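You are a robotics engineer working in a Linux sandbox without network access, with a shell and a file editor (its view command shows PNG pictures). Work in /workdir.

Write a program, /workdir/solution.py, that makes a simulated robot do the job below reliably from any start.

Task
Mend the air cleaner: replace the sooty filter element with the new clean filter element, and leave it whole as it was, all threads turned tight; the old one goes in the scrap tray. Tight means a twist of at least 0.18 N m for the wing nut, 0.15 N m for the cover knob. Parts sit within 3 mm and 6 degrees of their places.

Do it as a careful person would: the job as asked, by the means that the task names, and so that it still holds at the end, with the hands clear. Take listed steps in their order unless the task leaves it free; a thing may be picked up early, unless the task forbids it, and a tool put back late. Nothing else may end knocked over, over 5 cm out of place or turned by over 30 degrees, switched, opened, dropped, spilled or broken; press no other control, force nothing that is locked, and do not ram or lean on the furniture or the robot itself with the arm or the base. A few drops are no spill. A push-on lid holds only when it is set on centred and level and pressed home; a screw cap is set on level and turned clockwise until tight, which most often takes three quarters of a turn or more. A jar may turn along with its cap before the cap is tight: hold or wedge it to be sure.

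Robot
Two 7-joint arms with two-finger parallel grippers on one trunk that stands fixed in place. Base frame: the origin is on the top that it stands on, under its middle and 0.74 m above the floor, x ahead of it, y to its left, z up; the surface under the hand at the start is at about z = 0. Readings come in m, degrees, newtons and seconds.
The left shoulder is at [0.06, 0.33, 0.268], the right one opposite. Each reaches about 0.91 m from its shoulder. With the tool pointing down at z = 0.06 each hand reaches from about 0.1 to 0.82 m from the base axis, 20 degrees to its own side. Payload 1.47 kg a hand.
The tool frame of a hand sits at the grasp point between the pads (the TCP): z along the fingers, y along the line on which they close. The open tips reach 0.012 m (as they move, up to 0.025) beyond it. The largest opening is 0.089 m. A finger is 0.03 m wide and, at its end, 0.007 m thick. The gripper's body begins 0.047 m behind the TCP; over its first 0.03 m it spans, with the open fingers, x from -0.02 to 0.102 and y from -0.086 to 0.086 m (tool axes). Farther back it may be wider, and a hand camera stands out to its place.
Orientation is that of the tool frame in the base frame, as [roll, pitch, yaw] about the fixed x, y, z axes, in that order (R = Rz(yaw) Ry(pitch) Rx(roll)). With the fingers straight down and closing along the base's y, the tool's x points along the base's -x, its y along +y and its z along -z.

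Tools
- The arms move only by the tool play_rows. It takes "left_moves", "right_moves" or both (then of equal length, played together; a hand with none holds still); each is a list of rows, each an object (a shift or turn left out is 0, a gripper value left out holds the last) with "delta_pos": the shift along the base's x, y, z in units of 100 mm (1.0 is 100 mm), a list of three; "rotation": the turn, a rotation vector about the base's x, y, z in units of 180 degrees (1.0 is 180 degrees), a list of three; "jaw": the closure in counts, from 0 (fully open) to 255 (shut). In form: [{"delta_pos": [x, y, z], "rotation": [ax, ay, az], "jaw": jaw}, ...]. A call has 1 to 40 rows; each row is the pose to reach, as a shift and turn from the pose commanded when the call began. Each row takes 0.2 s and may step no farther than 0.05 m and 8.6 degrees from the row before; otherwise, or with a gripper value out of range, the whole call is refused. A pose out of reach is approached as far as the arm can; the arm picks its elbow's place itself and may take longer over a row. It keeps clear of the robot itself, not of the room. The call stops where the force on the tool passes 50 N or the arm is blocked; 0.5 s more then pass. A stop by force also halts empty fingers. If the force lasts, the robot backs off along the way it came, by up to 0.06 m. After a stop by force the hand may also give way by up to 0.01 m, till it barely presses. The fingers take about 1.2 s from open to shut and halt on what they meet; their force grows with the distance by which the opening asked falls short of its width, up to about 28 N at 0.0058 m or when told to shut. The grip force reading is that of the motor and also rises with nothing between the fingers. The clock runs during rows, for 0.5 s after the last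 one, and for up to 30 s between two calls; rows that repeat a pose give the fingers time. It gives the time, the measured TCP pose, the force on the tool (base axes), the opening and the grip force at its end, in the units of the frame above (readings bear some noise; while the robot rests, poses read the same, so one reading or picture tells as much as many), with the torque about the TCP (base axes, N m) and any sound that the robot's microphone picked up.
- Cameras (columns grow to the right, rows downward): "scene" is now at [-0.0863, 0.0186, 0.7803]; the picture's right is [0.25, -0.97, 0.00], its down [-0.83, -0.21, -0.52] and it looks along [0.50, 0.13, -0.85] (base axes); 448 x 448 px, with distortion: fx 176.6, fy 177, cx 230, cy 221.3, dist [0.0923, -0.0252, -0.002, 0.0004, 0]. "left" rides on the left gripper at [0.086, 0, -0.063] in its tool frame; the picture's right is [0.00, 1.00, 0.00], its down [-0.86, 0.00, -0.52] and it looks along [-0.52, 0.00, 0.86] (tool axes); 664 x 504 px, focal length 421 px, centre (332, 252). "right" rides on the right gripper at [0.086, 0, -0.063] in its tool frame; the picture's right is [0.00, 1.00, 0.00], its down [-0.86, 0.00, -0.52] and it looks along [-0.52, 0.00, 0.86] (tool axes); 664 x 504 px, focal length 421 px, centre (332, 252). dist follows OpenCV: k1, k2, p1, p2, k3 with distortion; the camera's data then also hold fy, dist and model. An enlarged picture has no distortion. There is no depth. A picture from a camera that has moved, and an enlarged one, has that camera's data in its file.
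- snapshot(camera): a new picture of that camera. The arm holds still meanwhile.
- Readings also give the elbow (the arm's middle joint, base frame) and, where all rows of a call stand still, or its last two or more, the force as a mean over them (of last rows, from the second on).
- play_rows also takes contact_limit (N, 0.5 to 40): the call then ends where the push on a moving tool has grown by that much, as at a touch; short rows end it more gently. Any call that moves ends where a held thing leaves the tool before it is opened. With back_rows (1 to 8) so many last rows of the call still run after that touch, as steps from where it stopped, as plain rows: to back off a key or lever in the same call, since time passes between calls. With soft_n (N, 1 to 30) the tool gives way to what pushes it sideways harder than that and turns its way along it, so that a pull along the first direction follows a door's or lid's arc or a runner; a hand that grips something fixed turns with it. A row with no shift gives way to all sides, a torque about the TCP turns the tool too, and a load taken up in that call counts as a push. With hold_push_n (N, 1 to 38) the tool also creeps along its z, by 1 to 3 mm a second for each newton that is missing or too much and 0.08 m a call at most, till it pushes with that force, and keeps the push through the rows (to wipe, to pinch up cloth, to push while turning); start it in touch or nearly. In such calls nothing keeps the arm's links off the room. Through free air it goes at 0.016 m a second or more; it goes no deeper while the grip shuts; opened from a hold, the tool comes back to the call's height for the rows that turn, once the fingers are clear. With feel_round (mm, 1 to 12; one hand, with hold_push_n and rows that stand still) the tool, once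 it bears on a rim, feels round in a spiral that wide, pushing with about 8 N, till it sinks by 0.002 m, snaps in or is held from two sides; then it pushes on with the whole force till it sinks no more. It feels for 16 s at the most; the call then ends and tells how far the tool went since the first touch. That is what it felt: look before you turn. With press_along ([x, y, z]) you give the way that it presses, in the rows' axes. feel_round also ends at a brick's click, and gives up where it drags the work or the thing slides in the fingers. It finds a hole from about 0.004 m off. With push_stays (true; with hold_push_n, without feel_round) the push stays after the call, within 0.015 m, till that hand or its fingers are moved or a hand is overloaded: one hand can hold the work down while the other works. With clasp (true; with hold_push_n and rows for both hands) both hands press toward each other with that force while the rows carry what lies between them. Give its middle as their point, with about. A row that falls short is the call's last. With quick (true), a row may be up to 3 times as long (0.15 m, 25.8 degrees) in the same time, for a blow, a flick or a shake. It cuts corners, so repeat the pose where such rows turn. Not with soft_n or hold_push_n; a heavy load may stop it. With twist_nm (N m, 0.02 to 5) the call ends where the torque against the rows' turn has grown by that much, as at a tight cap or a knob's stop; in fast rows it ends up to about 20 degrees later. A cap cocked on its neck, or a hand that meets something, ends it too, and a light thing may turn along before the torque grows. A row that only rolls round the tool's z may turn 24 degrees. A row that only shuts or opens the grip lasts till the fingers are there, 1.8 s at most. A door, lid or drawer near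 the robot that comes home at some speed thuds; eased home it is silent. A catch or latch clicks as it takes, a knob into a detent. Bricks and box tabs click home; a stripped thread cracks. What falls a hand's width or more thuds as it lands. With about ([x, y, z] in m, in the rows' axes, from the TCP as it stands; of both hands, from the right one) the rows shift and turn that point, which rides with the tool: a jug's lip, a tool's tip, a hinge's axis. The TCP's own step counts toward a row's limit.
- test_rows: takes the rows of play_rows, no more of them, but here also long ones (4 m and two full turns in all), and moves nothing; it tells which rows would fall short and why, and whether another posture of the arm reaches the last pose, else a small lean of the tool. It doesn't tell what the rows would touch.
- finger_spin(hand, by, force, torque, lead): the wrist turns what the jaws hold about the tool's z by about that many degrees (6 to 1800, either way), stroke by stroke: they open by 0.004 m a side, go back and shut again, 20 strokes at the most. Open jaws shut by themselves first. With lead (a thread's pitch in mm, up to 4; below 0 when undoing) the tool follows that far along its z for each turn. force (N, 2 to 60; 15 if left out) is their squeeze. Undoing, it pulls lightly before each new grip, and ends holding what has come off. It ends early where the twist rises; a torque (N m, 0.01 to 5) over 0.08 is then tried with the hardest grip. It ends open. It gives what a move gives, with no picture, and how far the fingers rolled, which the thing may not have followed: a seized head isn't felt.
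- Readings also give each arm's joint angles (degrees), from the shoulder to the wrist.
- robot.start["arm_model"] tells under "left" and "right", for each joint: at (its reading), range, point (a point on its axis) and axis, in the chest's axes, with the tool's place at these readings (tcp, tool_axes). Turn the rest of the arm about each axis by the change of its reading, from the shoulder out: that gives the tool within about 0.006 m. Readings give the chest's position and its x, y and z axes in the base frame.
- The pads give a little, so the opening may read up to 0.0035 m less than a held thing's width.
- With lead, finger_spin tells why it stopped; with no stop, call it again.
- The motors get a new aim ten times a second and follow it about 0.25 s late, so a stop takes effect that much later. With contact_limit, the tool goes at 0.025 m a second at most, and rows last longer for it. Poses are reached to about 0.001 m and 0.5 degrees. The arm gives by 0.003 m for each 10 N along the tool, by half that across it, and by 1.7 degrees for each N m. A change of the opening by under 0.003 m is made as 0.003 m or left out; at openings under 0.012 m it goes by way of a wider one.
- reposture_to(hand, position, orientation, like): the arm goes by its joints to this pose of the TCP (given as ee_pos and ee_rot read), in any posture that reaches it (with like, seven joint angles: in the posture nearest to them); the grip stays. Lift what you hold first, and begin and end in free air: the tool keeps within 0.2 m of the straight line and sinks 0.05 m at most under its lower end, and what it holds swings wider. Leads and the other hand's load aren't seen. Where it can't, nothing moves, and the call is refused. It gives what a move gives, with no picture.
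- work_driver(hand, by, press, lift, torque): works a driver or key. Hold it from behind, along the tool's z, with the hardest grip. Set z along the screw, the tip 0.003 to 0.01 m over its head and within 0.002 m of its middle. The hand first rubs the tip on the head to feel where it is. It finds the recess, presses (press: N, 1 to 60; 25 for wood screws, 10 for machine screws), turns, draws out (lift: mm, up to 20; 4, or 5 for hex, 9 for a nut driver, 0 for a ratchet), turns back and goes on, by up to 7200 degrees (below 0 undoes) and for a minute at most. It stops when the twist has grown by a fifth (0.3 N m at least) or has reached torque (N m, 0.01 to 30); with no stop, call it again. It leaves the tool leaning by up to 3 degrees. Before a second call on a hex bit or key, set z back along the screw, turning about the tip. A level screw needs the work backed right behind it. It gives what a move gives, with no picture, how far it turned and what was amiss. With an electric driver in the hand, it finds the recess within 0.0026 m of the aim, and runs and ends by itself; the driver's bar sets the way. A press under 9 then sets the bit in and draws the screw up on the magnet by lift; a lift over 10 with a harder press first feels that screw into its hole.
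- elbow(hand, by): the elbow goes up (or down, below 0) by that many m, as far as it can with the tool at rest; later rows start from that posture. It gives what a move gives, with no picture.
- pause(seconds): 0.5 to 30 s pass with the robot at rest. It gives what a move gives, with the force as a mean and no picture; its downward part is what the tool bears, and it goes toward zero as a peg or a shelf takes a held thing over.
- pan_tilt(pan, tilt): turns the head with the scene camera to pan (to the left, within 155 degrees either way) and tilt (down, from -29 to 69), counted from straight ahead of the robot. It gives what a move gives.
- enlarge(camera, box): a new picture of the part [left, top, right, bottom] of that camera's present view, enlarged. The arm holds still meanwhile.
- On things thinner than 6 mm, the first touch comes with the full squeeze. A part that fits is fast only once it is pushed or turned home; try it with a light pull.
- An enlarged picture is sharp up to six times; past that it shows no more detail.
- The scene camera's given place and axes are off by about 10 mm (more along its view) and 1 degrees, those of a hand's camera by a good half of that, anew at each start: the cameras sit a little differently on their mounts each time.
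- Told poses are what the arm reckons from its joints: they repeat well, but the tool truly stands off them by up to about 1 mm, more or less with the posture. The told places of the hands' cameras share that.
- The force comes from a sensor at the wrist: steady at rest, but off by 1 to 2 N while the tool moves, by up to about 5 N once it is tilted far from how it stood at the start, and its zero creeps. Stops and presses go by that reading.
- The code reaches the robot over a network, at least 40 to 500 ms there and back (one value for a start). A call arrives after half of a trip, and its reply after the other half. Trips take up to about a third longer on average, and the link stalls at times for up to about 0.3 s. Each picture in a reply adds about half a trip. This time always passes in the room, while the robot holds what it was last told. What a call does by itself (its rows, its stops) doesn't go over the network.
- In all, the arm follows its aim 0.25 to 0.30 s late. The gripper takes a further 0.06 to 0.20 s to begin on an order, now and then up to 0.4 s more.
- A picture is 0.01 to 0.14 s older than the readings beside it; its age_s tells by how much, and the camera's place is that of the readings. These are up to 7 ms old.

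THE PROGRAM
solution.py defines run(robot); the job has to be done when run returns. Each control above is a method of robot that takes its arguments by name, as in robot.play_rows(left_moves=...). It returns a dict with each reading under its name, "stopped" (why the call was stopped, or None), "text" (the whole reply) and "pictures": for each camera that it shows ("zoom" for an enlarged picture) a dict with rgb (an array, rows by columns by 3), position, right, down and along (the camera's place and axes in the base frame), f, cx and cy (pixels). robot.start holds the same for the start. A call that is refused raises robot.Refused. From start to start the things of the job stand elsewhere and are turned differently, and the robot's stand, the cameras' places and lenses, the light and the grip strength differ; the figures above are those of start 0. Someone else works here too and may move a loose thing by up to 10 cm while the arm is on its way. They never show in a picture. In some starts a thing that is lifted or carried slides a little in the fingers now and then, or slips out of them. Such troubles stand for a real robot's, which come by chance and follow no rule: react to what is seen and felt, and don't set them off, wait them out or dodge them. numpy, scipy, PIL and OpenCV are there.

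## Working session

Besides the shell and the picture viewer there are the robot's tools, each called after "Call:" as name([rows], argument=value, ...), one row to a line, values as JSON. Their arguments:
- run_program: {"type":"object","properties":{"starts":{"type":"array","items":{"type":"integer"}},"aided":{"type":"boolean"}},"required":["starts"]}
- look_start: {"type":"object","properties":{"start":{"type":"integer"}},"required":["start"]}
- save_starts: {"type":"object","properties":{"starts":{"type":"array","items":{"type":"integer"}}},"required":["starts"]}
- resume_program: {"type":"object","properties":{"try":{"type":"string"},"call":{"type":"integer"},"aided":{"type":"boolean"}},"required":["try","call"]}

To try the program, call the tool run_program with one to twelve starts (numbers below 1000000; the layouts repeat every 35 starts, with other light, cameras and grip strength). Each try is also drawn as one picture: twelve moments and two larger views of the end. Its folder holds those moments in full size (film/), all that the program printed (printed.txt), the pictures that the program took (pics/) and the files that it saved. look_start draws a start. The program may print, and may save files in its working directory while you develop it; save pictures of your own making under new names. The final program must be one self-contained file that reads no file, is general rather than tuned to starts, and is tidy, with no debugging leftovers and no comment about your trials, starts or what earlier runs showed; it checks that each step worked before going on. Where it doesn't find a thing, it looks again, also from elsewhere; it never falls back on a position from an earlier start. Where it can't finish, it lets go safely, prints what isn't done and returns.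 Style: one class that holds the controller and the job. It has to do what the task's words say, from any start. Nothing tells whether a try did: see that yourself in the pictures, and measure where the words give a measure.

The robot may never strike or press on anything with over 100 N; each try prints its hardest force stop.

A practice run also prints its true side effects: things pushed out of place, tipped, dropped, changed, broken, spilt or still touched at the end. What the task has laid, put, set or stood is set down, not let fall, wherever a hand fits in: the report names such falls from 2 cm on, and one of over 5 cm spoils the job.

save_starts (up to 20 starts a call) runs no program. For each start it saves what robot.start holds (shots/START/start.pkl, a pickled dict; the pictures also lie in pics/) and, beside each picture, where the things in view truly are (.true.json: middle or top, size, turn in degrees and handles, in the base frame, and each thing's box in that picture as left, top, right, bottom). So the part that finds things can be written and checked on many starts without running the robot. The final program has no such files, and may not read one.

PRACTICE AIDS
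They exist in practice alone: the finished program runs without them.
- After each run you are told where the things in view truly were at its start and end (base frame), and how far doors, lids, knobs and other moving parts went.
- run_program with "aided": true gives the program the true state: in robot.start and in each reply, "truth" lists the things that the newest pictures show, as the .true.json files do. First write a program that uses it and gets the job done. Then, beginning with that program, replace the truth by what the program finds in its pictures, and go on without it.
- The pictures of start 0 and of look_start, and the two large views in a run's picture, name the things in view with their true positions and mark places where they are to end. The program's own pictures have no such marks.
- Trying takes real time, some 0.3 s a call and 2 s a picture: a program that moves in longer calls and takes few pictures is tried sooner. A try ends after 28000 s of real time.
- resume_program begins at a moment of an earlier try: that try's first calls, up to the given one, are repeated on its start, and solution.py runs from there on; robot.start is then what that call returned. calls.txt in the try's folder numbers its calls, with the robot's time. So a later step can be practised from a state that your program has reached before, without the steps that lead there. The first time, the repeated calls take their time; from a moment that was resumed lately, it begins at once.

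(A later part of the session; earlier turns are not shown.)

```bash
cd /workdir; sed -n 30,215p src/20_motion.py
```

```text
    def station_at(self, tool):
        return self.numbers_of(tool @ FLIP)

    @staticmethod
    def plumb(x, y, z, yaw):
        """The station of a hand that points straight down."""
        return np.array([x, y, z, yaw, 0, 0])

    @staticmethod
    def tilt_of(pose):
        return float(np.degrees(np.arccos(np.clip(pose[2, 2], -1, 1))))

    @staticmethod
    def tip_reach(width):
        """How far the finger tips reach beyond the grasp point at this opening."""
        return float(np.interp(width, [0.015, 0.03, 0.045, 0.06, 0.075, OPEN],
                               [0.0255, 0.0251, 0.0239, 0.0213, 0.0173, 0.0124]))

    # ------------------------------------------------------------------ model of the arms

    def build_arm(self, hand):
        model, start = self.robot.start["arm_model"][hand], self.robot.start
        chest = np.eye(4)
        chest[:3, :3], chest[:3, 3] = np.transpose(start["chest axes"]), start["chest position"]
        axes = np.array(model["axis"]) @ chest[:3, :3].T
        axes /= np.linalg.norm(axes, axis=1)[:, None]
        cross = np.cross(np.eye(3), axes[:, None])
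        arm = self.arms[hand] = {
            "at": np.radians(model["at"]), "range": np.radians(model["range"]), "axes": axes,
            "points": self.apply(chest, model["point"]), "cross": cross, "cross2": cross @ cross,
            "tcp": self.apply(chest, model["tcp"]),
            "tool": chest[:3, :3] @ np.transpose(model["tool_axes"])}
        arm["range"][[3, 5], 0] = np.radians([38, 0])
        turns, shifts = self.links(hand, np.radians([[0, 0, 0, 180, 0, 0, 0]]))
        balls = [(link, turns[0, link].T @ (arm["points"][1] + centre * [1, -SIDE[hand], 1]
                                            - shifts[0, link]), radius)
                 for link, first, last, radius, count in ARM_BALLS
                 for centre in np.linspace(first, last, count)]
        arm["link"], arm["centres"], arm["radii"] = (np.array(column) for column in zip(*balls))

    def links(self, hand, postures):
        """Turn and shift of every link, for a batch of postures."""
        arm = self.arms[hand]
        angles = (postures - arm["at"])[:, :, None, None]
        own = np.eye(3) + np.sin(angles) * arm["cross"] + (1 - np.cos(angles)) * arm["cross2"]
        steps = arm["points"][:, :, None] - own @ arm["points"][:, :, None]
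        turns, shifts = np.empty((len(postures), 8, 3, 3)), np.zeros((len(postures), 8, 3))
        turns[:, 0] = np.eye(3)
        for joint in range(7):
            shifts[:, joint + 1] = shifts[:, joint] + (turns[:, joint] @ steps[:, joint])[..., 0]
            turns[:, joint + 1] = turns[:, joint] @ own[:, joint]
        return turns, shifts

    def tools(self, hand, postures):
        """The tool's pose in each posture."""
        turns, shifts = self.links(hand, postures)
        poses = np.tile(np.eye(4), (len(postures), 1, 1))
        poses[:, :3, :3] = turns[:, 7] @ self.arms[hand]["tool"]
        poses[:, :3, 3] = turns[:, 7] @ self.arms[hand]["tcp"] + shifts[:, 7]
        return poses

    def step_towards(self, hand, postures, stations):
        """The smallest joint motion towards each station, which is the one that the arm takes."""
        arm = self.arms[hand]
        turns, shifts = self.links(hand, postures)
        tcp = turns[:, 7] @ arm["tcp"] + shifts[:, 7]
        axes = (turns[:, :7] @ arm["axes"][:, :, None])[..., 0]
        points = (turns[:, :7] @ arm["points"][:, :, None])[..., 0] + shifts[:, :7]
        jacobian = np.concatenate([np.cross(axes, tcp[:, None] - points), axes], axis=2)
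        wanted = Rotation.from_euler("ZYX", stations[:, 3:], degrees=True).as_matrix() * [1, -1, -1]
        twist = Rotation.from_matrix(wanted @ (turns[:, 7] @ arm["tool"]).transpose(0, 2, 1))
        error = np.concatenate([stations[:, :3] - tcp, twist.as_rotvec()], axis=1)
        gram = jacobian.transpose(0, 2, 1) @ jacobian + 1e-5 * np.eye(6)
        step = (jacobian @ np.linalg.solve(gram, error[:, :, None]))[..., 0]
        step /= np.maximum(1, np.abs(step).max(axis=1) / 0.7)[:, None]
        return postures + step, np.linalg.norm(error[:, :3], axis=1)

    def postures_at(self, hand, stations, count):
        """Random postures at each station, and the station that each is for."""
        index = np.repeat(np.arange(len(stations)), count)
        goals = stations[index]
        spread = np.radians([0, 40, 75, 25, 30, 25, 120])
        postures = WORKING[0] + spread * self.random.normal(size=(len(goals), 7))
        away = goals[:, :2] - self.arms[hand]["points"][1, :2]
        postures[:, 0] = np.arctan2(away[:, 1], away[:, 0]) * self.arms[hand]["axes"][0, 2]
        postures[:, 0] -= postures[:, 2]
        for _ in range(14):
            postures, error = self.step_towards(hand, postures, goals)
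        postures = self.wrap(postures - WORKING[0], 2 * np.pi) + WORKING[0]
        low, high = self.arms[hand]["range"].T
        good = (error < 5e-4) & np.all((postures > low) & (postures < high), axis=1)
        good &= np.abs(postures[:, 4]) < 1.8
        return postures[good], index[good]

    def hand_balls(self, width, load=None):
        """The hand at this opening, with what it holds, as balls in the tool frame."""
        reach, balls = self.tip_reach(width), list(HAND_BALLS)
        for side in (1, -1):
            balls += [(0, side * (0.044 + width / 3), -0.062, 0.017),
                      (0, side * (width / 2 + 0.007), reach - 0.042, 0.016),
                      (0.009, side * (width / 2 + 0.003), reach - 0.007, 0.007),
                      (-0.009, side * (width / 2 + 0.003), reach - 0.007, 0.007)]
        if load:
            name, pose = load
            length, breadth, height = PARTS[name]["size"]
            radius = min(breadth, height + 0.01) / 2
            spread = [np.linspace(radius - half, half - radius, 3 if half > 1.5 * radius else 1)
                      for half in (length / 2, breadth / 2)]
            balls += [(*self.apply(pose, (x, y, min(radius, height / 2))), 0.9 * radius)
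                      for x, y in itertools.product(*spread)]
        return np.array(balls)

    def balls(self, hand, postures, tool_balls):
        arm = self.arms[hand]
        turns, shifts = self.links(hand, postures)
        link = np.concatenate([arm["link"], np.full(len(tool_balls), 7)])
        local = np.concatenate([arm["centres"], tool_balls[:, :3] @ arm["tool"].T + arm["tcp"]])
        centres = np.concatenate([local[link == k] @ turns[:, k].transpose(0, 2, 1)
                                  + shifts[:, k, None] for k in range(8)], axis=1)
        return centres, np.concatenate([arm["radii"], tool_balls[:, 3]]), link

    def balls_now(self, hand, posture=None):
        posture = self.posture(hand) if posture is None else posture
        centres, radii, link = self.balls(hand, posture[None], self.hand_balls(self.width(hand)))
        return centres[0], radii, link

    # ------------------------------------------------------------------ clearance

    def room(self, ignore=(), held=()):
        """The mast and all known things as rounded boxes: pose, half sizes, rounding."""
        boxes = [(self.frame(*centre, pitch=lean), half, rounding)
                 for centre, half, rounding, lean in MAST]
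        mounted = self.mounted() if "cleaner" in set(self.things) - set(ignore) else []
        for name, pose in (*self.things.items(), *mounted, *held):
            if name not in ignore:
                boxes += [(pose @ self.frame(*centre, roll=lean), half, rounding)
                          for centre, half, rounding, lean in self.boxes_of(name)]
        return boxes

    @staticmethod
    def boxes_of(name):
        if "boxes" in PARTS[name]:
            return PARTS[name]["boxes"]
        length, breadth, height = PARTS[name]["size"]
        return [((0, 0, height / 2), (length / 2, breadth / 2, height / 2), 0.0, 0)]

    @staticmethod
    def box_distance(points, box):
        pose, half, rounding = box
        local = (points - pose[:3, 3].astype(points.dtype)) @ pose[:3, :3].astype(points.dtype)
        outside = np.maximum(np.abs(local) - np.asarray(half, points.dtype), 0)
        return np.sqrt(np.einsum("...i,...i->...", outside, outside)) - rounding

    @staticmethod
    def ball_gaps(centres, radii, others, other_radii):
        squares = (np.einsum("...i,...i->...", centres, centres)[..., None]
                   + np.einsum("...i,...i->...", others, others)[..., None, :]
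                   - 2 * centres @ np.swapaxes(others, -1, -2))
        gaps = np.sqrt(np.maximum(squares, 0)) - (radii[:, None] + other_radii).astype(np.float32)
        return gaps.reshape(len(centres), -1).min(axis=1)

    def clearance(self, hand, postures, tool_balls, ignore=(), other_posture=None):
        """The least gap to the room and the robot in each posture; joint limits count as gaps."""
        if len(postures) > BATCH:
            return np.concatenate([self.clearance(hand, half, tool_balls, ignore, other_posture)
                                   for half in np.array_split(postures, 2)])
        centres, radii, link = self.balls(hand, postures, tool_balls)
        centres = centres.astype(np.float32)
        low, high = self.arms[hand]["range"].T
        gaps = np.minimum(postures - low, high - postures) * [0.1, 0.1, 0.1, 0.2, 0.1, 0.1, 0.1]
        gap = gaps.min(axis=1) - 0.002
        moving, far, near = link >= 2, link >= 5, link <= 3
        flat = np.ascontiguousarray(centres[:, moving])
        for box in self.room(ignore):
            gap = np.minimum(gap, (self.box_distance(flat, box) - radii[moving]).min(axis=1))
        body = np.arange(len(link)) < len(self.arms[hand]["link"]) + len(HAND_BALLS)
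        lowest = centres[..., 2] - radii - np.interp(link, [4, 5, 7], [0.08, 0.05, 0.01])
        gap = np.minimum(gap, lowest[:, moving & body].min(axis=1))
        gap = np.minimum(gap, self.ball_gaps(centres[:, far], radii[far],
                                             centres[:, near], radii[near]))
        others, other_radii, _ = self.balls_now(self.other(hand), other_posture)
        return np.minimum(gap, self.ball_gaps(flat, radii[moving], others.astype(np.float32),
                                              other_radii))

    @staticmethod
    def judge(gaps, leaving):
```

```bash
cd /workdir; cat src/50_fallen.py src/60_taking.py
```

```text
    # ------------------------------------------------------------------ lost and fallen parts

    def fallen(self, pose):
        return self.tilt_of(pose) > TOPPLED

    def lowest(self, name, pose):
        return self.apply(pose, self.shape(name)[2])[:, 2].min()

    def find_slipped(self, hand):
        name, held = self.loads[hand]
        self.aim[hand] = self.tool(hand)
        self.things[name] = self.upright(self.aim[hand] @ held)
        self.let_go(hand, self.spans[hand] + 0.016, self.station(hand)[2] + 0.04)
        self.find(hand, name)

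    def find(self, hand, name):
        """Look for a thing that isn't where it was: first round about, then all over the table.
        It is likelier to lie near its last place, and where the table was bare."""
        last = self.place_of(name)
        self.forget(name)
        x, y = last[:2, 3]
        views, area = [], (x - 0.3, y - 0.3, x + 0.3, y + 0.3)
        odds = 0.7 + 0.3 * self.ramp(self.leeway(name) + PARTS[name]["size"][0] / 2, 0, 0.015)
        odds *= 1 - 0.25 * self.ramp(self.distances(last), 0.1, 0.5)
        off_stud = np.inf if name == "tray" else np.linalg.norm(self.things["cleaner"][:2, 3] - (x, y))
        if off_stud < 0.01 and self.inspect(hand, name, self.seat_of(name, 0)):
            return
        for stage in range(2 + len(OUTLOOKS) * (not self.holder())):
            if stage < 2:
                views += self.look_from_above(hand, last, 0.26 + 0.12 * stage, views)
            else:
                views += self.outlooks(OUTLOOKS[stage - 2])
                area = WORK_AREA
            for enough in (0.9, 0.4) if stage else (0.9,):
                pose, score = self.search(name, views, area, odds=odds)
                if score > enough * PARTS[name]["score"]:
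                    if name == "tray":
                        self.things[name] = pose
                    if name == "tray" or self.inspect(hand, name, pose):
                        return
                    odds *= self.distances(pose) > 0.04
            if 0.01 <= off_stud < 0.12 and not stage and self.inspect(hand, name, self.seat_of(name, 0)):
                return
        raise RuntimeError(f"the {name} is not to be found")

    def inspect(self, hand, name, place):
        """Look closely at a place from two sides and note how a part lies there; tell whether it
        is there at all."""
        height = max(0.09 + 0.7 * PARTS[name]["size"][0], 0.25 * (place[2, 3] > ALOFT))
        for looker in (hand, self.other(hand)):
            self.take_turn(looker)
            if views := self.look_from_above(looker, place, height, []):
                break
        else:
            return False
        views += self.look_from_above(looker, place, height, views)
        pose, merit = self.make_out(name, views, place)
        if merit < SURE:
            return False
        if not self.fallen(pose) and np.linalg.norm(pose[:2, 3] - self.things["cleaner"][:2, 3]) < 0.006:
            self.note_mounted(name, pose)
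        else:
            self.things[name] = pose if self.fallen(pose) else self.upright(pose, pose[2, 3])
        return True

    def guesses(self, name, views, place):
        """Poses in which a part may lie near a place, each with the frame in which it is to be
        fitted, the reach of that fit, and how likely it is."""
        part = PARTS[name]
        turn, height = 120 if "twist" in part else 12, part["size"][2]
        for pose, likely in ((place, 1.4), (place @ self.frame(z=height, roll=180), 1.2)):
            yield pose, pose, (0.011, 0.011, 0.005, min(turn, part["period"] / 2), 0, 0), likely
        for roll in (0, 180, *part["lies"]):
            for pose in self.outline_fits(name, views, place, roll)[:2]:
                base = self.frame(*self.apply(pose, (0, 0, height / 2)), self.yaw_of(pose))
                yield pose, base, (0.005, 0.005, 0.003, turn, 0, 6), 1.2
        for pose in self.outline_fits(name, views, place):
            yield pose, pose, (0.003, 0.003, 0.003, min(turn, 30), 8, 8), 1.0
        if place[2, 3] > ALOFT and "twist" not in part:
            for heading, tilt in itertools.product(range(0, 360, 90), (15, 40)):
                hooked = self.upright(place, STUD_TOP) @ self.frame(yaw=heading, pitch=tilt)
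                yield (hooked @ self.frame(z=-height / 2, yaw=-heading), hooked,
                       (0.015, 0.01, 0.012, 6, 13, 0), 1.0)

    def weigh(self, name, views, place, guess, base, reach, likely):
        """Fit a guess. Returns its weight, which is greatest if it explains many edges without
        sinking into the table, its merit and its pose."""
        (around, ignore), lie = self.surroundings(name, guess), np.linalg.inv(base) @ guess
        base, merit = self.measure(views, [(name, lie)], base, reach, around, ignore)
        pose = base @ lie
        near = np.linalg.norm(pose[:2, 3] - place[:2, 3]) < 0.04 + PARTS[name]["size"][0] / 2
        if not near or not self.coloured_like(name, views, pose):
            return 0.0, 0.0, place
        edges = sum(len(self.shown_edges(view, self.free_range(view, ignore), [(name, lie)],
                                         base, around)[0]) for view in views)
        return likely * edges * merit ** 3 * self.ramp(self.lowest(name, pose), -0.009, -0.002), merit, pose

    def make_out(self, name, views, place):
        """The pose of a part that may lie anyhow near a place, and its merit."""
        fits = [self.weigh(name, views, place, *guess) for guess in self.guesses(name, views, place)]
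        for _ in range(2):
            pose = max(fits, key=lambda fit: fit[0])[2]
            fits.append(self.weigh(name, views, place, pose, pose, (0.003, 0.003, 0.003, 5, 12, 12), 1.0))
        _, merit, pose = max(fits, key=lambda fit: fit[0])
        return self.frame(z=max(0, -self.lowest(name, pose))) @ pose, merit

    def patches(self, view, name):
        """How far each pixel is from the colours of a part, and the slope of that distance."""
        if name not in view:
            colours = {ring[0] for ring in PARTS[name]["colours"]} - {"around"}
            own = (sum(view["colours"][colour] for colour in colours) > 0.5).astype(np.uint8)
            own = cv2.morphologyEx(own, cv2.MORPH_CLOSE, np.ones((9, 9), np.uint8))
            gaps = cv2.distanceTransform(1 - own, cv2.DIST_L2, 5)
            view[name] = np.dstack([gaps, *np.gradient(gaps)[::-1]])
        return view[name]

    def coloured_like(self, name, views, pose):
        """Whether the views show a part's colours at this pose. Only the new element is yellow."""
        cloud, (around, ignore) = self.apply(pose, self.shape(name)[2]), self.surroundings(name, pose)
        samples = []
        for view in views:
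            pixels = self.project(view, cloud[None])
            seen = self.in_sight(view, self.free_range(view, ignore), cloud[None], pixels)
            seen &= ~self.hidden(cloud, self.eye(view)[:3, 3], around)
            maps = np.dstack([self.patches(view, name)[..., 0] < 3, view["colours"]["yellow"],
                              view["colours"][PARTS[name]["colours"][0][0]]]).astype(np.float32)
            samples.extend(cv2.remap(maps, pixels, None, cv2.INTER_LINEAR)[seen])
        if len(samples) < 0.35 * len(views) * len(cloud):
            return False
        own, yellow, main = np.mean(samples, axis=0)
        clean = yellow > 0.13 and PARTS[name] is ELEMENT
        return own > 0.8 and main > 0.25 and clean == (name == "new element")

    def surroundings(self, name, pose):
        """For a thing on top of the cleaner, the exact shapes to use there, and whose boxes not to."""
        return (self.mounted(), ("cleaner",)) if self.lowest(name, pose) > ALOFT else ([], ())

    def outline_fits(self, name, views, place, roll=None):
        """A few unlike poses in which a part fits inside the patches of its colours. Each comes
        of a random pose near the place, pushed into the patches and out of the table. With a
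        roll, the part rests on the table that way and can only slide."""
        cloud, size, count = self.shape(name)[2], PARTS[name]["size"][0], 240 if roll is None else 50
        middle = cloud.mean(axis=0)
        points = cloud[self.random.choice(len(cloud), 150)] - middle
        turns = Rotation.from_quat(self.random.normal(size=(count, 4)))
        centres = self.apply(place, middle + self.random.normal(size=(count, 3)) * (size / 6 + 0.005))
        free, depths = np.ones(6), [self.free_range(view) for view in views]
        if roll is not None:
            turns = Rotation.from_euler("ZX", self.random.uniform((0, roll), (360, roll), (count, 2)), True)
            centres[:, 2] = place[2, 3] - (turns.as_matrix()[:, 2] @ (cloud - middle).T).min(axis=1)
            free = np.array([1, 1, 0, 0, 0, 1])
        for _ in range(30):
            arms = points @ turns.as_matrix().transpose(0, 2, 1)
            world = arms + centres[:, None]
            sunk = world[..., 2] < 0
            misses, ways, inside = [-world[..., 2] * sunk], [sunk[..., None] * [0, 0, -1]], 0
            for view, depth in zip(views, depths):
                eye, pixels = self.eye(view), self.project(view, world)
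                seen = self.in_sight(view, depth, world, pixels)
                found = cv2.remap(self.patches(view, name), pixels, None, cv2.INTER_LINEAR) * seen[..., None]
                local = (world - eye[:3, 3]) @ eye[:3, :3]
                forward = -np.sum(found[..., 1:] * local[..., :2], axis=-1) / local[..., 2]
                misses.append(found[..., 0] * local[..., 2] / view["focal"][0])
                ways.append(np.dstack([found[..., 1:], forward]) @ eye[:3, :3].T)
                inside += seen.mean(axis=1) / len(views)
            misses = np.hstack(misses)
            rows = np.hstack([np.dstack([way, np.cross(arms, way) * 3 / size]) for way in ways]) * free
            gram = rows.transpose(0, 2, 1) @ rows + 0.7 * np.eye(6)
            steps = -1.3 * np.linalg.solve(gram, rows.transpose(0, 2, 1) @ misses[..., None])[..., 0]
            centres += steps[:, :3]
            turns = Rotation.from_rotvec(steps[:, 3:] * 3 / size) * turns
        scores = 0.2 * inside - np.minimum(misses / (0.03 * size), 1).sum(axis=1) / len(points)
        axes, poses = turns.as_matrix(), []
        while len(poses) < 5 and np.isfinite(scores.max()):
            best = scores.argmax()
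            poses.append(self.frame(*centres[best], *turns[best].as_euler("ZYX", degrees=True))
                         @ self.frame(*-middle))
            scores[axes[:, :, 2] @ axes[best, :, 2] > 0.9] = -np.inf
        return poses

    def drag(self, name):
        """Press lightly on a part that can't be gripped where it lies, and slide it into the open."""
        pose = self.things.pop(name)
        leeway, cloud = self.leeway(name), self.apply(pose, self.shape(name)[2])
        self.things[name], top = pose, cloud.mean(axis=0)
        apart = np.linalg.norm(cloud[:, :2] - top[:2], axis=1)
        top[2] = cloud[apart < apart.min() + 0.012, 2].max()
        pulls = [0.08 * self.frame(yaw=yaw)[:3, 0] for yaw in range(0, 360, 20)]
        pull = max(pulls, key=lambda pull: self.at(leeway - 0.05 * self.brink,
                                                   [top + pull / 2, top + pull]).sum())
        tips = [self.station_at(self.tool_frame((*top, yaw, lean)) @ self.frame(z=-self.tip_reach(0)))
                for yaw, lean in itertools.product(range(0, 360, 30), (0, -20, 20, -40))]
        shifts = np.array([0, 0, 1, 1])[:, None] * np.append(pull, np.zeros(3))
        paths = np.array(tips)[:, None] + shifts + np.array([0.05, 0.01, 0.01, 0.05])[:, None] * UP
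        hand = min(SIDE, key=lambda hand: self.effort(hand, paths, 0.0, (name,)))
        self.take_turn(hand)
        self.set_jaws(hand, 0.0)
        k = self.approach(hand, paths, ignore=(name,), prices=np.abs(paths[:, 0, 4]) / 12)
        if k is None:
            raise RuntimeError(f"the {name} lies where no hand can get at it")
        self.move_to_height(hand, max(tips[k][2] - 0.01, 0.028), step=0.003, contact_limit=3)
        here = self.station(hand)
        self.play(hand, self.line(here, here + shifts[-1], 0.008), hold_push_n=4, press_along=[0, 0, -1])
        self.move_to_height(hand, here[2] + 0.05)
        self.set_jaws(hand, PARTS[name]["opening"])
        self.things[name] = self.frame(*pull) @ pose
        self.find(hand, name)

    def headroom(self, name, grip, span, downs, steepest=STEEPEST):
        """For each direction in a part's frame that might point down, how far the hand, shut or
        opened a little, stays over the part's lowest point."""
        balls = np.vstack([self.hand_balls(width) for width in (span, span + 0.016)])
        radii = balls[:, 3] + 0.015 * (balls[:, 2] < -0.05)
        room = ((downs @ self.shape(name)[2].T).max(axis=1)
                - (downs @ self.apply(grip, balls[:, :3]).T + radii).max(axis=1))
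        return np.where(downs @ grip[:3, 2] > np.cos(np.radians(steepest)), room, -1)

    def rightest(self, name, grip, span):
        """The most upright pose in which a hand with this grip can rest a part on the table."""
        tilts, headings = np.radians(np.mgrid[0:181:6, 0:360:15]).reshape(2, -1)
        axes = np.stack([np.cos(headings), np.sin(headings), 0 * headings], axis=1)
        turns = Rotation.from_rotvec(axes * tilts[:, None]).as_matrix()
        room = self.headroom(name, grip, span, -turns[:, 2])
        pose = np.eye(4)
        pose[:3, :3] = turns[np.argmin(tilts - room + 1e3 * np.maximum(0, -0.003 - room))]
        cloud = self.apply(pose, self.shape(name)[2])
        return self.frame(*-cloud[:, :2].mean(axis=0), -cloud[:, 2].min()) @ pose

    def pinches(self, name, pose):
        """The grips with which a fallen part can be taken, priced by how well they right it."""
        cloud, down, grips = self.shape(name)[2], -pose[2, :3], []
        steepest = STEEPEST / 2 if ALOFT < self.lowest(name, pose) < 0.12 else STEEPEST
        for (yaw, roll), lean in itertools.product(JAW_LINES, range(0, 360, 15)):
            facing = self.frame(*cloud.mean(axis=0), yaw, 0, roll) @ self.frame(pitch=lean)
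            if facing[:3, 2] @ down < np.cos(np.radians(steepest)):
                continue
            for place, span, price in self.pinch_places(self.apply(np.linalg.inv(facing), cloud)):
                ways = [facing @ self.frame(*place, side) for side in (0, 180)]
                ways = [way for way in ways if self.headroom(name, way, span, down[None])[0] > 0.0015]
                grips += [Grip(way, span, span + 0.016,
                               price + self.tilt_of(self.rightest(name, way, span)) / 5
                               + self.tilt_of(pose @ way @ FLIP) / 30) for way in ways]
                if ways:
                    break
        grips.sort(key=lambda grip: grip.price)
        return grips[:48]

    @staticmethod
    def pinch_places(cloud):
        """Where jaws that close along y and point along z get a firm hold of a cloud of points:
        the grasp point, the span and a price, best first."""
        squares = np.round(cloud[:, ::2] / 0.002).astype(int) + 50
        faces = np.full((2, 100, 100), -1, np.float32)
        for face, side in zip(faces, (1, -1)):
            np.maximum.at(face, tuple(squares.T), side * cloud[:, 1])

        def most(values, across, behind, ahead):
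            window = np.ones((2 * across + 1, behind + ahead + 1), np.uint8)
            return cv2.dilate(values, window, anchor=(behind, across))

        high, low = (most(face, 9, 30, 5) for face in faces)
        firm = most(most(faces[0], 1, 1, 1) + most(faces[1], 1, 1, 1), 4, 8, 0)
        x, z = (np.mgrid[0:100, 0:100] - 50) * 0.002
        prices = 1500 * np.maximum(0, high + low - firm - 0.001) + 100 * np.hypot(x, z)
        fits = (high + low < OPEN - 0.016) & (high + low > 0.002) & (z - PADS - 0.04 < cloud[:, 2].min())
        order = [k for k in np.argsort(prices, axis=None)[:400] if fits.flat[k] and prices.flat[k] < 12]
        return [((x.flat[k], (high - low).flat[k] / 2, z.flat[k] - PADS), float((high + low).flat[k]),
                 prices.flat[k]) for k in order]

    # ------------------------------------------------------------------ taking parts

    def upright(self, pose, z=0.0):
        return self.frame(*pose[:2, 3], z, self.yaw_of(pose))

    def place_of(self, name):
        return self.things["cleaner"] @ self.stack[name] if name in self.stack else self.things[name]

    def forget(self, name):
        (self.stack if name in self.stack else self.things).pop(name)

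    def grip(self, name, yaw=0.0, lean=0.0):
        """The grip on a standing part with this turn and lean of the hand. An upright one is best,
        and so is the one with which the part came off the cleaner."""
        part = PARTS[name]
        height = part["grip"] - PADS + 0.013 * abs(np.sin(np.radians(lean)))
        height -= part.get("deeper", 0) * (name not in self.stack)
        pads = self.frame(part.get("slack", 0) * lean / 60, 0, height, 0, lean, 180)
        change = abs(self.wrap(yaw - self.grasps.get(name, yaw)))
        return Grip(self.frame(yaw=yaw) @ pads @ self.frame(z=-PADS), part["span"], part["opening"],
                    abs(lean) / 12 + (0 if change < 1 else 4 if change > 179 else 30))

    def backed_off(self, station, distance):
        """The station that lies back from this one on the steepest way between the jaws."""
        across = self.tool_frame(station)[:3, 1]
        way = UP[:3] - across * across[2]
        return station + np.append(distance * way / np.linalg.norm(way), np.zeros(3))

    def grasp_paths(self, name, pose, leans=UPRIGHT):
        """For each way to take a part, the stations that the hand has to pass, and its grip."""
        threaded = name in self.stack and "twist" in PARTS[name]
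        if name in self.things and self.fallen(pose):
            grips = self.pinches(name, pose)
        else:
            pose = self.upright(pose, pose[2, 3])
            yaws = np.arange(0, 360, 15) - self.yaw_of(pose) if threaded else PARTS[name]["yaws"]
            grips = [self.grip(name, yaw, lean) for yaw, lean in itertools.product(yaws, leans)]
        if not grips:
            return np.zeros((0, 3, 6)), grips
        foot = self.lowest(name, pose)
        low = np.array([self.station_at(pose @ grip.pose) for grip in grips])
        high = low + UP * (CLEAR_Z - foot if foot > ALOFT else 0.08)
        near = np.array([self.backed_off(station, 0.045) for station in low])
        stops = (high, near, low, low + HALF_TURN, high + HALF_TURN)
        return np.stack(stops[:5 if threaded else 3], axis=1), grips

    def in_the_way(self, name):
        """What the hand can't keep clear of when it takes a part."""
        return name, *self.surroundings(name, self.place_of(name))[1]

    def effort(self, hand, paths, opening, ignore):
        """How awkward the best of these paths is for an arm; infinite if it can follow none."""
        choices = self.best_postures(hand, paths, self.hand_balls(opening), ignore,
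                                     other_posture=self.rests.get(self.other(hand)))
        return choices[0][2] if choices else np.inf

    def effort_to_take(self, hand, name, leans=UPRIGHT):
        paths, grips = self.grasp_paths(name, self.place_of(name), leans)
        if not grips:
            return np.inf
        return self.effort(hand, paths, max(grip.opening for grip in grips), self.in_the_way(name))

    def sight_cleaner(self, view):
        """Measure the cleaner anew, since the arm's reckoning varies a little with its posture."""
        pose, merit = self.measure([view], [("cleaner", np.eye(4))], self.things["cleaner"],
                                   (0.003, 0.003, 0.002, 0.6, 0, 0), self.mounted() + view["held"])
        if merit > 0.5:
            self.things["cleaner"] = self.upright(pose)

    def sight_on_cleaner(self, view, name):
        """Measure the uppermost part on the cleaner; tell whether it shows about at its seat."""
        self.refine_mount(view["hand"], [view])
        self.sight_cleaner(view)
        others = [(other, pose) for other, pose in self.mounted() if other != name]
        threaded = "twist" in PARTS[name]
        reach = ((0.0005, 0.0005, 0.005, PARTS[name]["period"] / 2, 0, 0) if threaded
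                 else (0.004, 0.004, 0.005, 8, 3, 3))
        pose, merit = self.measure([view], [(name, np.eye(4))], self.place_of(name), reach, others,
                                   ("cleaner",))
        if merit > SURE:
            self.note_mounted(name, pose)
        return merit > SURE

    def note_mounted(self, name, pose):
        """Note how a part sits on the cleaner. A threaded one can only be somewhere on the stud."""
        pose = np.linalg.inv(self.things["cleaner"]) @ pose
        if "twist" in PARTS[name]:
            pose = self.frame(z=max(pose[2, 3], PARTS[name]["seat"] - 0.0005), yaw=self.yaw_of(pose))
        self.stack[name] = pose

    def sight_on_table(self, view, name):
        """Measure a loose thing; tell whether it shows about where and as it is expected."""
        last = self.things[name]
        base = self.upright(last, last[2, 3])
        lie = np.linalg.inv(base) @ last
        turn = PARTS[name]["period"] / 2 if "twist" in PARTS[name] and not self.fallen(last) else 20
        around, ignore = self.surroundings(name, last)
        pose, merit = self.measure([view], [(name, lie)], base, (0.016, 0.016, 0.0015, turn, 0, 0),
                                   around + view["held"], ignore)
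        if merit > SURE:
            self.things[name] = self.upright(pose, last[2, 3]) @ lie
        return merit > SURE

    def line_up(self, hand, name, leans):
        """Bring the open hand over a part and look. Returns the path and the grip, or two None."""
        blind = []
        for _ in range(3):
            paths, grips = self.grasp_paths(name, self.place_of(name), leans)
            if not grips:
                break
            prices = np.array([grip.price for grip in grips], float)
            for yaw in blind:
                prices += 10 * (np.abs(self.wrap(paths[:, 0, 3] - yaw)) < 50)
            k = self.approach(hand, paths, max(grip.opening for grip in grips),
                              self.in_the_way(name), prices)
            if k is None:
                break
            self.set_jaws(hand, grips[k].opening)
            view, here = self.look(hand), self.station(hand)
            if (self.sight_on_cleaner if name in self.stack else self.sight_on_table)(view, name):
                for path, grip in zip(*self.grasp_paths(name, self.place_of(name), leans)):
                    if (np.abs(self.wrap(path[0, 3:] - here[3:])).sum() < 7.5
                            and np.linalg.norm(path[0, :2] - here[:2]) < 0.012):
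                        return path, grip
            else:
                blind.append(here[3])
                if name in self.things or len(blind) == 2:
                    self.find(hand, name)
        return None, None

    def take(self, hand, name, leans):
        """Grasp a part and lift it, off its thread if it has one; tell whether the hand has it."""
        path, grip = self.line_up(hand, name, leans)
        if path is None:
            return False
        part, on_cleaner = PARTS[name], name in self.stack
        self.spans[hand] = grip.span
        self.move(hand, path[0])
        self.move(hand, path[1] + UP * on_cleaner * max(0, 0.215 - path[1, 2]))
        self.move(hand, path[2], step=0.005, contact_limit=6)
        taken = np.linalg.norm(self.station(hand)[:3] - path[2, :3]) < 0.003
        if taken and on_cleaner and "twist" in part:
            taken, grip = self.unscrew(hand, name), self.grip(name)
        elif taken:
            self.set_jaws(hand, grip.span - 0.005 if "soft" in part else 0.0)
            taken = self.feels(hand)
        if not taken:
            self.let_go(hand, grip.opening, path[0, 2])
            return False
        if on_cleaner and "twist" not in part:
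            self.grasps.setdefault(name, self.yaw_of(grip.pose))
        self.loads[hand] = name, np.linalg.inv(grip.pose)
        self.forget(name)
        self.move_to_height(hand, path[0, 2], step=0.01)
        self.check_load()
        return True

    def feels(self, hand):
        """Whether the jaws press on something of the right breadth; in doubt, they feel twice."""
        for _ in range(2):
            if (-0.008 < self.width(hand) - self.spans[hand] < 0.005
                    and self.state[hand + "_grip_force"] > 0.6):
                return True
            self.call("pause", seconds=0.5)
        return False

    def holder(self):
        return next((hand for hand in SIDE if self.loads[hand]), None)

    def check_load(self):
        if self.holder() and not self.feels(self.holder()):
            raise self.Slipped

    def askew(self, hand):
        """Whether the load sits otherwise in the jaws than it does in a plain upright grip."""
        name, held = self.loads[hand]
        grip = np.linalg.inv(held)
        sag, least = grip[2, 3] - PARTS[name]["grip"], -0.006 - PARTS[name].get("deeper", 0)
        return np.hypot(*grip[:2, 3]) > 0.006 or not least < sag < 0.012 or self.tilt_of(grip @ FLIP) > 8

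    def sight_load(self, hand, view):
        """Measure how the load sits in the jaws, which may squeeze it flatter."""
        name, best = self.loads[hand][0], SURE
        squeeze = np.diag([1, self.width(hand) / self.spans[hand] if "soft" in PARTS[name] else 1, 1, 1])
        for play in (3, PARTS[name].get("play", 3)):
            held = self.loads[hand][1]
            pose, merit = self.measure([view], [(name, squeeze @ FLIP @ held)], view["tool"] @ FLIP,
                                       (0.008, 0.0015, 0.012, play, 12, 0))
            if merit > best:
                best, view["held"] = merit, [(name, pose @ FLIP @ held)]
                self.loads[hand] = name, np.linalg.inv(view["tool"]) @ pose @ FLIP @ held
            if merit > 0.75:
                break

    def carry(self, hand, paths, ignore=(), prices=0.0):
        """Take the load to the start of one of the paths and see how it sits in the jaws there.
        Returns the path's number and the view, or two None."""
        k = self.approach(hand, paths, ignore=ignore, prices=prices)
        self.check_load()
        if k is None:
            return None, None
        view = self.look(hand)
        self.sight_load(hand, view)
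        return k, view
```

```bash
cd /workdir; cat src/65_placing.py src/70_fitting.py src/80_job.py src/90_run.py
```

```text
    # ------------------------------------------------------------------ setting parts down

    def station_for(self, hand, pose):
        """The station at which the load has this pose."""
        return self.station_at(pose @ np.linalg.inv(self.loads[hand][1]))

    def lower(self, hand, z, guarded):
        """Sink till the load touches, which is expected at height z. Returns how much higher it
        did. An early touch counts only if it is felt twice."""
        if self.station(hand)[2] > z + guarded:
            self.move_to_height(hand, z + guarded)
        short = self.station(hand)[2] - z
        for _ in range(5):
            if short < 0.008 or self.move_to_height(hand, z + 0.006, step=0.004, contact_limit=4):
                self.move_to_height(hand, z - 0.005, step=0.002, contact_limit=3)
            self.check_load()
            before, short = short, self.station(hand)[2] - z
            if short < 0.003 or short > before - 0.0015:
                break
        return short

    def let_go(self, hand, opening, height):
        """Open the jaws and rise to a height, with the hand upright again if it leant but little."""
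        self.loads[hand] = None
        self.set_jaws(hand, opening)
        clear = self.backed_off(self.station(hand), RETREAT)
        self.move(hand, clear, step=0.012)
        tilted = self.tilt_of(self.frame(*clear)) > 10
        self.move(hand, [*clear[:2], max(height, clear[2]), clear[3], *clear[4:] * tilted])

    def set_down(self, hand, pose):
        """Rest the load on the table or in the tray, at a pose under the hand, and let go of it."""
        name, goal, hover = self.loads[hand][0], self.station_for(hand, pose), self.station(hand)[2]
        self.move(hand, [*goal[:2], hover, *goal[3:]])
        if self.lower(hand, goal[2], 0.035) > 0.016:
            self.move_to_height(hand, hover)
            self.shun(pose)
            return False
        opening = self.spans[hand] + 0.016 if self.askew(hand) else PARTS[name]["opening"]
        self.let_go(hand, opening, goal[2] + 0.08)
        self.things[name] = pose
        return True

    def drop_paths(self, grip, poses):
        """The paths on which a hand looks at these places, sets a part down there and leaves."""
        low = np.array([self.station_at(pose @ grip) for pose in poses])
        return np.stack([low + 0.21 * UP, low, [self.backed_off(each, RETREAT) for each in low]], axis=1)

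    def resting_pose(self, hand):
        name, held = self.loads[hand]
        return self.rightest(name, np.linalg.inv(held), self.spans[hand])

    def set_aside(self, hand, heir=None):
        """Set the load down on bare table, where the heir, if there is one, can take it upright.
        What can't be held upright is left leaning so that it tips onto its foot."""
        name, held = self.loads[hand]
        spots, lie = self.spots({hand, heir or hand}, name), self.resting_pose(hand)
        for first in range(0, len(spots), 6):
            offers = [(self.frame(*spot, yaw), price)
                      for spot, price in spots[first:first + 6] for yaw in range(0, 360, 45)]
            if heir:
                offers = self.within_reach(heir, name, offers)
            if not offers:
                continue
            poses, prices = zip(*offers)
            k, view = self.carry(hand, self.drop_paths(lie @ np.linalg.inv(held), poses), prices=prices)
            if view:
                self.note_table(view)
                if self.at(self.leeway(name), poses[k][:3, 3]) < 0.004:
                    return False
                if not self.set_down(hand, poses[k] @ self.resting_pose(hand)):
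                    return False
                if self.fallen(self.things[name]) or not self.sight_on_table(self.look(hand), name):
                    self.find(hand, name)
                return True
        return False

    def within_reach(self, hand, name, offers):
        """Those of the offered poses at which a hand could take a part, priced by its effort."""
        paths = [self.grasp_paths(name, pose)[0] for pose, _ in offers]
        choices = self.best_postures(hand, np.concatenate(paths),
                                     self.hand_balls(PARTS[name]["opening"]), height=SAFE_Z,
                                     other_posture=self.rests.get(self.other(hand)))
        efforts = {k // len(paths[0]): cost for k, _, cost in reversed(choices)}
        return [(offers[k][0], offers[k][1] + cost) for k, cost in efforts.items()]

    def tray_poses(self):
        return [self.things["tray"] @ self.frame(x, y, TRAY_FLOOR + 0.0008 * abs(tilt), yaw + flip, tilt)
                for x, y, yaw, tilt in IN_TRAY for flip in (0, 180)]

    def scrap(self, hand):
        """Stand the load in the scrap tray, and check that it is in there."""
        (name, held), before = self.loads[hand], self.things["tray"]
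        if self.askew(hand):
            self.set_aside(hand, hand)
            return False
        prices = np.repeat(np.abs(IN_TRAY) @ (60, 60, 0.05, 0.3), 2)
        k, view = self.carry(hand, self.drop_paths(np.linalg.inv(held), self.tray_poses()),
                             ("tray",), prices)
        if view is None:
            return False
        if not self.sight_on_table(view, "tray"):
            self.find(hand, "tray")
            return False
        if (abs(self.wrap(self.yaw_of(self.things["tray"]) - self.yaw_of(before))) > 25
                or not self.set_down(hand, self.tray_poses()[k])):
            return False
        self.things[name] = self.upright(self.things[name], TRAY_FLOOR)
        view = self.look(hand)
        for each in ("tray", name):
            if not self.sight_on_table(view, each):
                self.find(hand, each)
        cloud = self.apply(np.linalg.inv(self.things["tray"]) @ self.place_of(name), self.shape(name)[2])
        return bool(np.all(np.abs(cloud[:, :2]) < np.array(PARTS["tray"]["size"][:2]) / 2 + 0.004))

    # ------------------------------------------------------------------ fitting parts

    def seat_of(self, name, yaw):
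        """Where a part belongs on the cleaner; the sleeve has to follow the element."""
        below = self.stack.get("new element", np.eye(4)) if name == "sleeve" else np.eye(4)
        return self.things["cleaner"] @ self.upright(below, PARTS[name]["seat"]) @ self.frame(yaw=yaw)

    def seated(self, name):
        """Whether a part on the cleaner was last seen at its seat."""
        x, y, z, yaw, pitch, roll = self.numbers_of(self.stack[name])
        turn = 0.0 if "twist" in PARTS[name] else self.wrap(yaw, 180)
        return (np.linalg.norm([x, y, z - PARTS[name]["seat"]]) < 0.0027
                and np.linalg.norm([turn, pitch, roll]) < 4.5)

    def fit(self, hand):
        """Put the load on the cleaner, screw it tight if it has a thread, and check how it sits."""
        name = self.loads[hand][0]
        part, threaded = PARTS[name], "twist" in PARTS[name]
        if self.askew(hand):
            self.set_aside(hand, hand)
            return False
        yaws = range(0, 360, 15) if threaded else (0, 180)
        low = np.array([self.station_for(hand, self.seat_of(name, yaw)) for yaw in yaws])
        high = low + UP * (CLEAR_Z - part["seat"])
        stops = (high, low, low - HALF_TURN, high - HALF_TURN) if threaded else (high, low)
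        prices = (0, 8) if name in self.grasps else 0
        k, view = self.carry(hand, np.stack(stops, axis=1), ("cleaner",), prices)
        if view is None or self.askew(hand):
            return False
        self.sight_cleaner(view)
        seat = self.seat_of(name, yaws[k])
        if threaded:
            seat = seat @ self.frame(yaw=low[k, 3] - self.station_for(hand, seat)[3])
        goal = self.station_for(hand, seat)
        self.move(hand, [*goal[:2], high[k, 2], *goal[3:]])
        if not self.slip_on(hand, name, seat, goal) or threaded and not self.screw_on(hand, name, seat):
            self.move_to_height(hand, high[k, 2], step=0.01)
            return False
        self.let_go(hand, part["opening"], CLEAR_Z + 0.02)
        self.stack[name] = np.linalg.inv(self.things["cleaner"]) @ seat
        return self.sight_on_cleaner(self.look(hand), name) and self.seated(name)

    def slip_on(self, hand, name, seat, goal):
        """Bring the load down over the stud, to its seat or its thread; tell whether it got there.
        The sleeve slides the last bit by itself, as the palm has to stay over the stud. A stiff
        part that catches feels for the way in, and the seat is moved to where that is found."""
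        part = PARTS[name]
        z, guarded = goal[2] + 0.0045 * ("twist" in part), 0.183 - part["seat"]
        if "soft" in part:
            self.lower(hand, max(z, OVER_STUD), guarded)
            return self.station(hand)[2] < z + 0.019
        if self.lower(hand, z, guarded) > (0.002 if "twist" in part else 0.003):
            self.play(hand, [self.station(hand)], hold_push_n=5, feel_round=4)
            self.aim[hand] = self.tool(hand)
            self.check_load()
            seat[:2, 3] += self.station(hand)[:2] - goal[:2]
        return self.station(hand)[2] < z + 0.003

    # ------------------------------------------------------------------ threads

    def roll(self, hand, turn, lead=0.0, **options):
        """Turn the hand about the upright through its grasp point, following a thread."""
        here = self.plumb(*self.station(hand)[:4])
        goal = here + self.plumb(0, 0, lead * turn / 360, turn)
        return self.play(hand, self.line(here, goal, turn=23), **options)

    def wind(self, hand, start, turn, **options):
        """Turn a part on its thread, and shift start towards where the stud draws the hand."""
        done = self.roll(hand, turn, LEAD, **options)
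        start[:2] += np.clip((self.tool(hand)[:2, 3] - start[:2]) / 2, -0.001, 0.001)
        return done

    def regrip(self, hand, name, start, turn):
        """Let go of a threaded part, roll back by about this turn to start, and shut the jaws."""
        here = self.station(hand)
        centred = self.plumb(*start[:3], here[3])
        back = self.plumb(*start[:3], here[3] + turn + self.wrap(start[3] - here[3] - turn))
        self.play(hand, [PARTS[name]["opening"], *self.line(here, centred),
                         *self.line(centred, back, turn=23), 0.0])

    def on_thread(self, hand):
        """Whether what the jaws hold resists a light pull."""
        force, height, z = self.force(hand)[2], self.tool(hand)[2, 3], self.station(hand)[2]
        self.move_to_height(hand, z + 0.003)
        resists = self.force(hand)[2] < force - 2.5 and self.tool(hand)[2, 3] < height + 0.0007
        resists = resists or not self.move_to_height(hand, z + 0.008, step=0.002, contact_limit=4)
        if resists:
            self.move_to_height(hand, z)
        return resists

    def unscrew(self, hand, name):
        """Undo a thread by half turns, till a light pull lifts the part."""
        start = self.station(hand)
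        ahead = (self.yaw_of(self.place_of(name)) - start[3]) % PARTS[name]["period"]
        self.roll(hand, ahead)
        self.set_jaws(hand, 0.0)
        for count in range(25):
            if not (self.wind(hand, start, 180 if count else 180 - ahead) and self.feels(hand)):
                return False
            if not self.on_thread(hand):
                return True
            start[2] += LEAD / 2 * (count < 13)
            self.regrip(hand, name, start, -180)
        return False

    def twist(self, hand):
        return self.state[hand + "_ft_torque"][2]

    def start_thread(self, hand, seat):
        """Turn the load half round about its own axis; tell whether its thread has taken."""
        circle = np.array([self.station_for(hand, seat @ self.frame(yaw=-yaw))
                           for yaw in np.arange(0, 181, 7.5)])
        circle[:, 2] = self.station(hand)[2] - 0.0007
        for _ in range(2):
            self.play(hand, circle)
            if self.on_thread(hand):
                return True
            self.play(hand, circle[::-1] + 0.002 * UP)
        return False

    def screw_on(self, hand, name, seat):
        """Run the load down its thread by half turns and tighten it by small ones. The twist is
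        read right after each of those, since the pads creep, and judged by the last three."""
        start = self.plumb(*seat[:2, 3], seat[2, 3] + PARTS[name]["grip"] + 0.001, self.station(hand)[3])
        if not self.start_thread(hand, seat):
            return False
        idle = []
        for _ in range(24):
            self.regrip(hand, name, start, 180)
            idle.append(self.twist(hand))
            if self.wind(hand, start, -180, twist_nm=0.12):
                continue
            twists = [0.0, 0.0]
            while (left := 90 + self.wrap(self.station(hand)[3] - start[3] + 90)) > 2:
                if not self.roll(hand, -min(left, 4)):
                    return False
                twists.append(self.twist(hand) - np.median(idle))
                if np.mean(twists[-3:]) > PARTS[name]["twist"]:
                    return True
        return False

    # ------------------------------------------------------------------ the job

    def effort_to_scrap(self, hand):
        paths = self.drop_paths(self.grip("old element").pose, self.tray_poses())
        return self.effort(hand, paths, ELEMENT["opening"], ("tray",))

    def choose_hand(self):
        """The arm that has the easier work at the cleaner and can do the most without help."""
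        costs = {}
        for hand in SIDE:
            costs[hand] = sum(min(self.effort_to_take(hand, name), 200) for name in ("nut", "sleeve"))
            costs[hand] += min(self.effort_to_take(hand, "new element"), DETOUR)
            costs[hand] += min(self.effort_to_scrap(hand), DETOUR)
            costs[hand] += 2 * max(0, 10 - len(self.spots([hand], "cover")))
        return min(costs, key=costs.get)

    def choose_taker(self, name, hand, setbacks):
        """Which hand is to take a part that this one needs, and how it may lean; None if no hand
        can get at it."""
        efforts = {}
        for way in itertools.product((hand, self.other(hand)),
                                     [UPRIGHT] if name in self.stack else [UPRIGHT, LEANS]):
            taker, leans = way
            extra = DETOUR + (taker not in self.mounts) + 2 * (leans == LEANS) if efforts else 0
            extra += 0.7 * DETOUR * setbacks[way]
            if extra < min(efforts.values(), default=np.inf):
                efforts[way] = self.effort_to_take(taker, name, leans) + extra
        return min(efforts, key=efforts.get) if min(efforts.values()) < np.inf else None

    def make_room(self, name, hand):
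        """Get a part that no hand can take into the open: move a loose neighbour, or else drag it."""
        gaps = {other: np.linalg.norm(pose[:2, 3] - self.things[name][:2, 3]) - PARTS[other]["size"][0] / 2
                for other, pose in self.things.items() if other in AS_LEFT and other != name}
        for other in sorted(gaps, key=gaps.get):
            if gaps[other] < 0.06 + PARTS[name]["size"][0] / 2 and self.choose_taker(other, hand, Counter()):
                self.shun(self.things[other])
                self.transfer(other, hand, self.set_aside)
                return
        self.drag(name)

    def pick_up(self, name, hand, way, setbacks):
        """Take a part in the chosen way. If there is none, look at it closely, and then make room."""
        if way:
            self.take_turn(way[0])
            if self.take(way[0], name, way[1]):
                return
            self.shun(self.place_of(name))
        elif name in self.things:
            if setbacks[None] and self.lowest(name, self.things[name]) < ALOFT:
                self.make_room(name, hand)
            else:
                self.take_turn(hand)
                self.find(hand, name)
        setbacks[way] += 1
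        if setbacks.total() > 8:
            raise RuntimeError(f"the {name} could not be taken")

    def transfer(self, name, hand, deliver=None):
        """Have a hand take a part and deliver it, or just see to it that it could. The other hand
        passes on what is out of its reach, and takes over if it keeps failing."""
        setbacks, failures = Counter(), 0
        for _ in range(24):
            try:
                if not self.holder():
                    way = self.choose_taker(name, hand, setbacks)
                    if way == (hand, UPRIGHT) and not deliver and not self.fallen(self.place_of(name)):
                        return
                    self.pick_up(name, hand, way, setbacks)
                if deliver and self.loads[hand] and deliver(hand):
                    return
                if self.holder():
                    failures += 1
                    hand = hand if failures % 4 else self.other(hand)
                    if not (deliver and self.loads[hand]) or failures % 4 == 2:
                        self.set_aside(self.holder(), hand)
                        setbacks.clear()
            except self.Slipped:
                self.find_slipped(self.holder())
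        raise RuntimeError(f"the {name} could not be moved to its place")

    def mend(self):
        self.survey()
        for hand in SIDE:
            self.rest(hand)
        hand = self.choose_hand()
        for name in reversed(AS_FOUND[1:]):
            self.transfer(name, hand, self.set_aside)
        self.transfer("new element", hand)
        efforts = {arm: self.effort_to_scrap(arm) + DETOUR * (arm != hand) for arm in SIDE}
        self.transfer("old element", min(efforts, key=efforts.get), self.scrap)
        self.undone.remove("old element")
        for name in AS_LEFT:
            self.transfer(name, hand, self.fit)
            self.undone.remove(name)
        for hand in SIDE:
            self.rest(hand)

    def give_up(self, reason):
        """Say what isn't done, set down whatever is held and take the hands away."""
        print(f"Not finished: {reason}. Not put in place: {', '.join(self.undone) or 'nothing'}.")
        for hand in SIDE:
            with contextlib.suppress(self.robot.Refused, self.Slipped, RuntimeError):
                if self.loads[hand]:
                    self.set_aside(hand)
            with contextlib.suppress(self.robot.Refused, self.Slipped):
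                if self.loads[hand]:
                    height = self.station(hand)[2]
                    self.move_to_height(hand, 0.02, step=0.005, contact_limit=4)
                    self.let_go(hand, self.spans[hand] + 0.016, height)
                self.rest(hand)


def run(robot):
    job = AirCleanerJob(robot)
    try:
        job.mend()
    except (RuntimeError, robot.Refused) as trouble:
        job.give_up(trouble)
```

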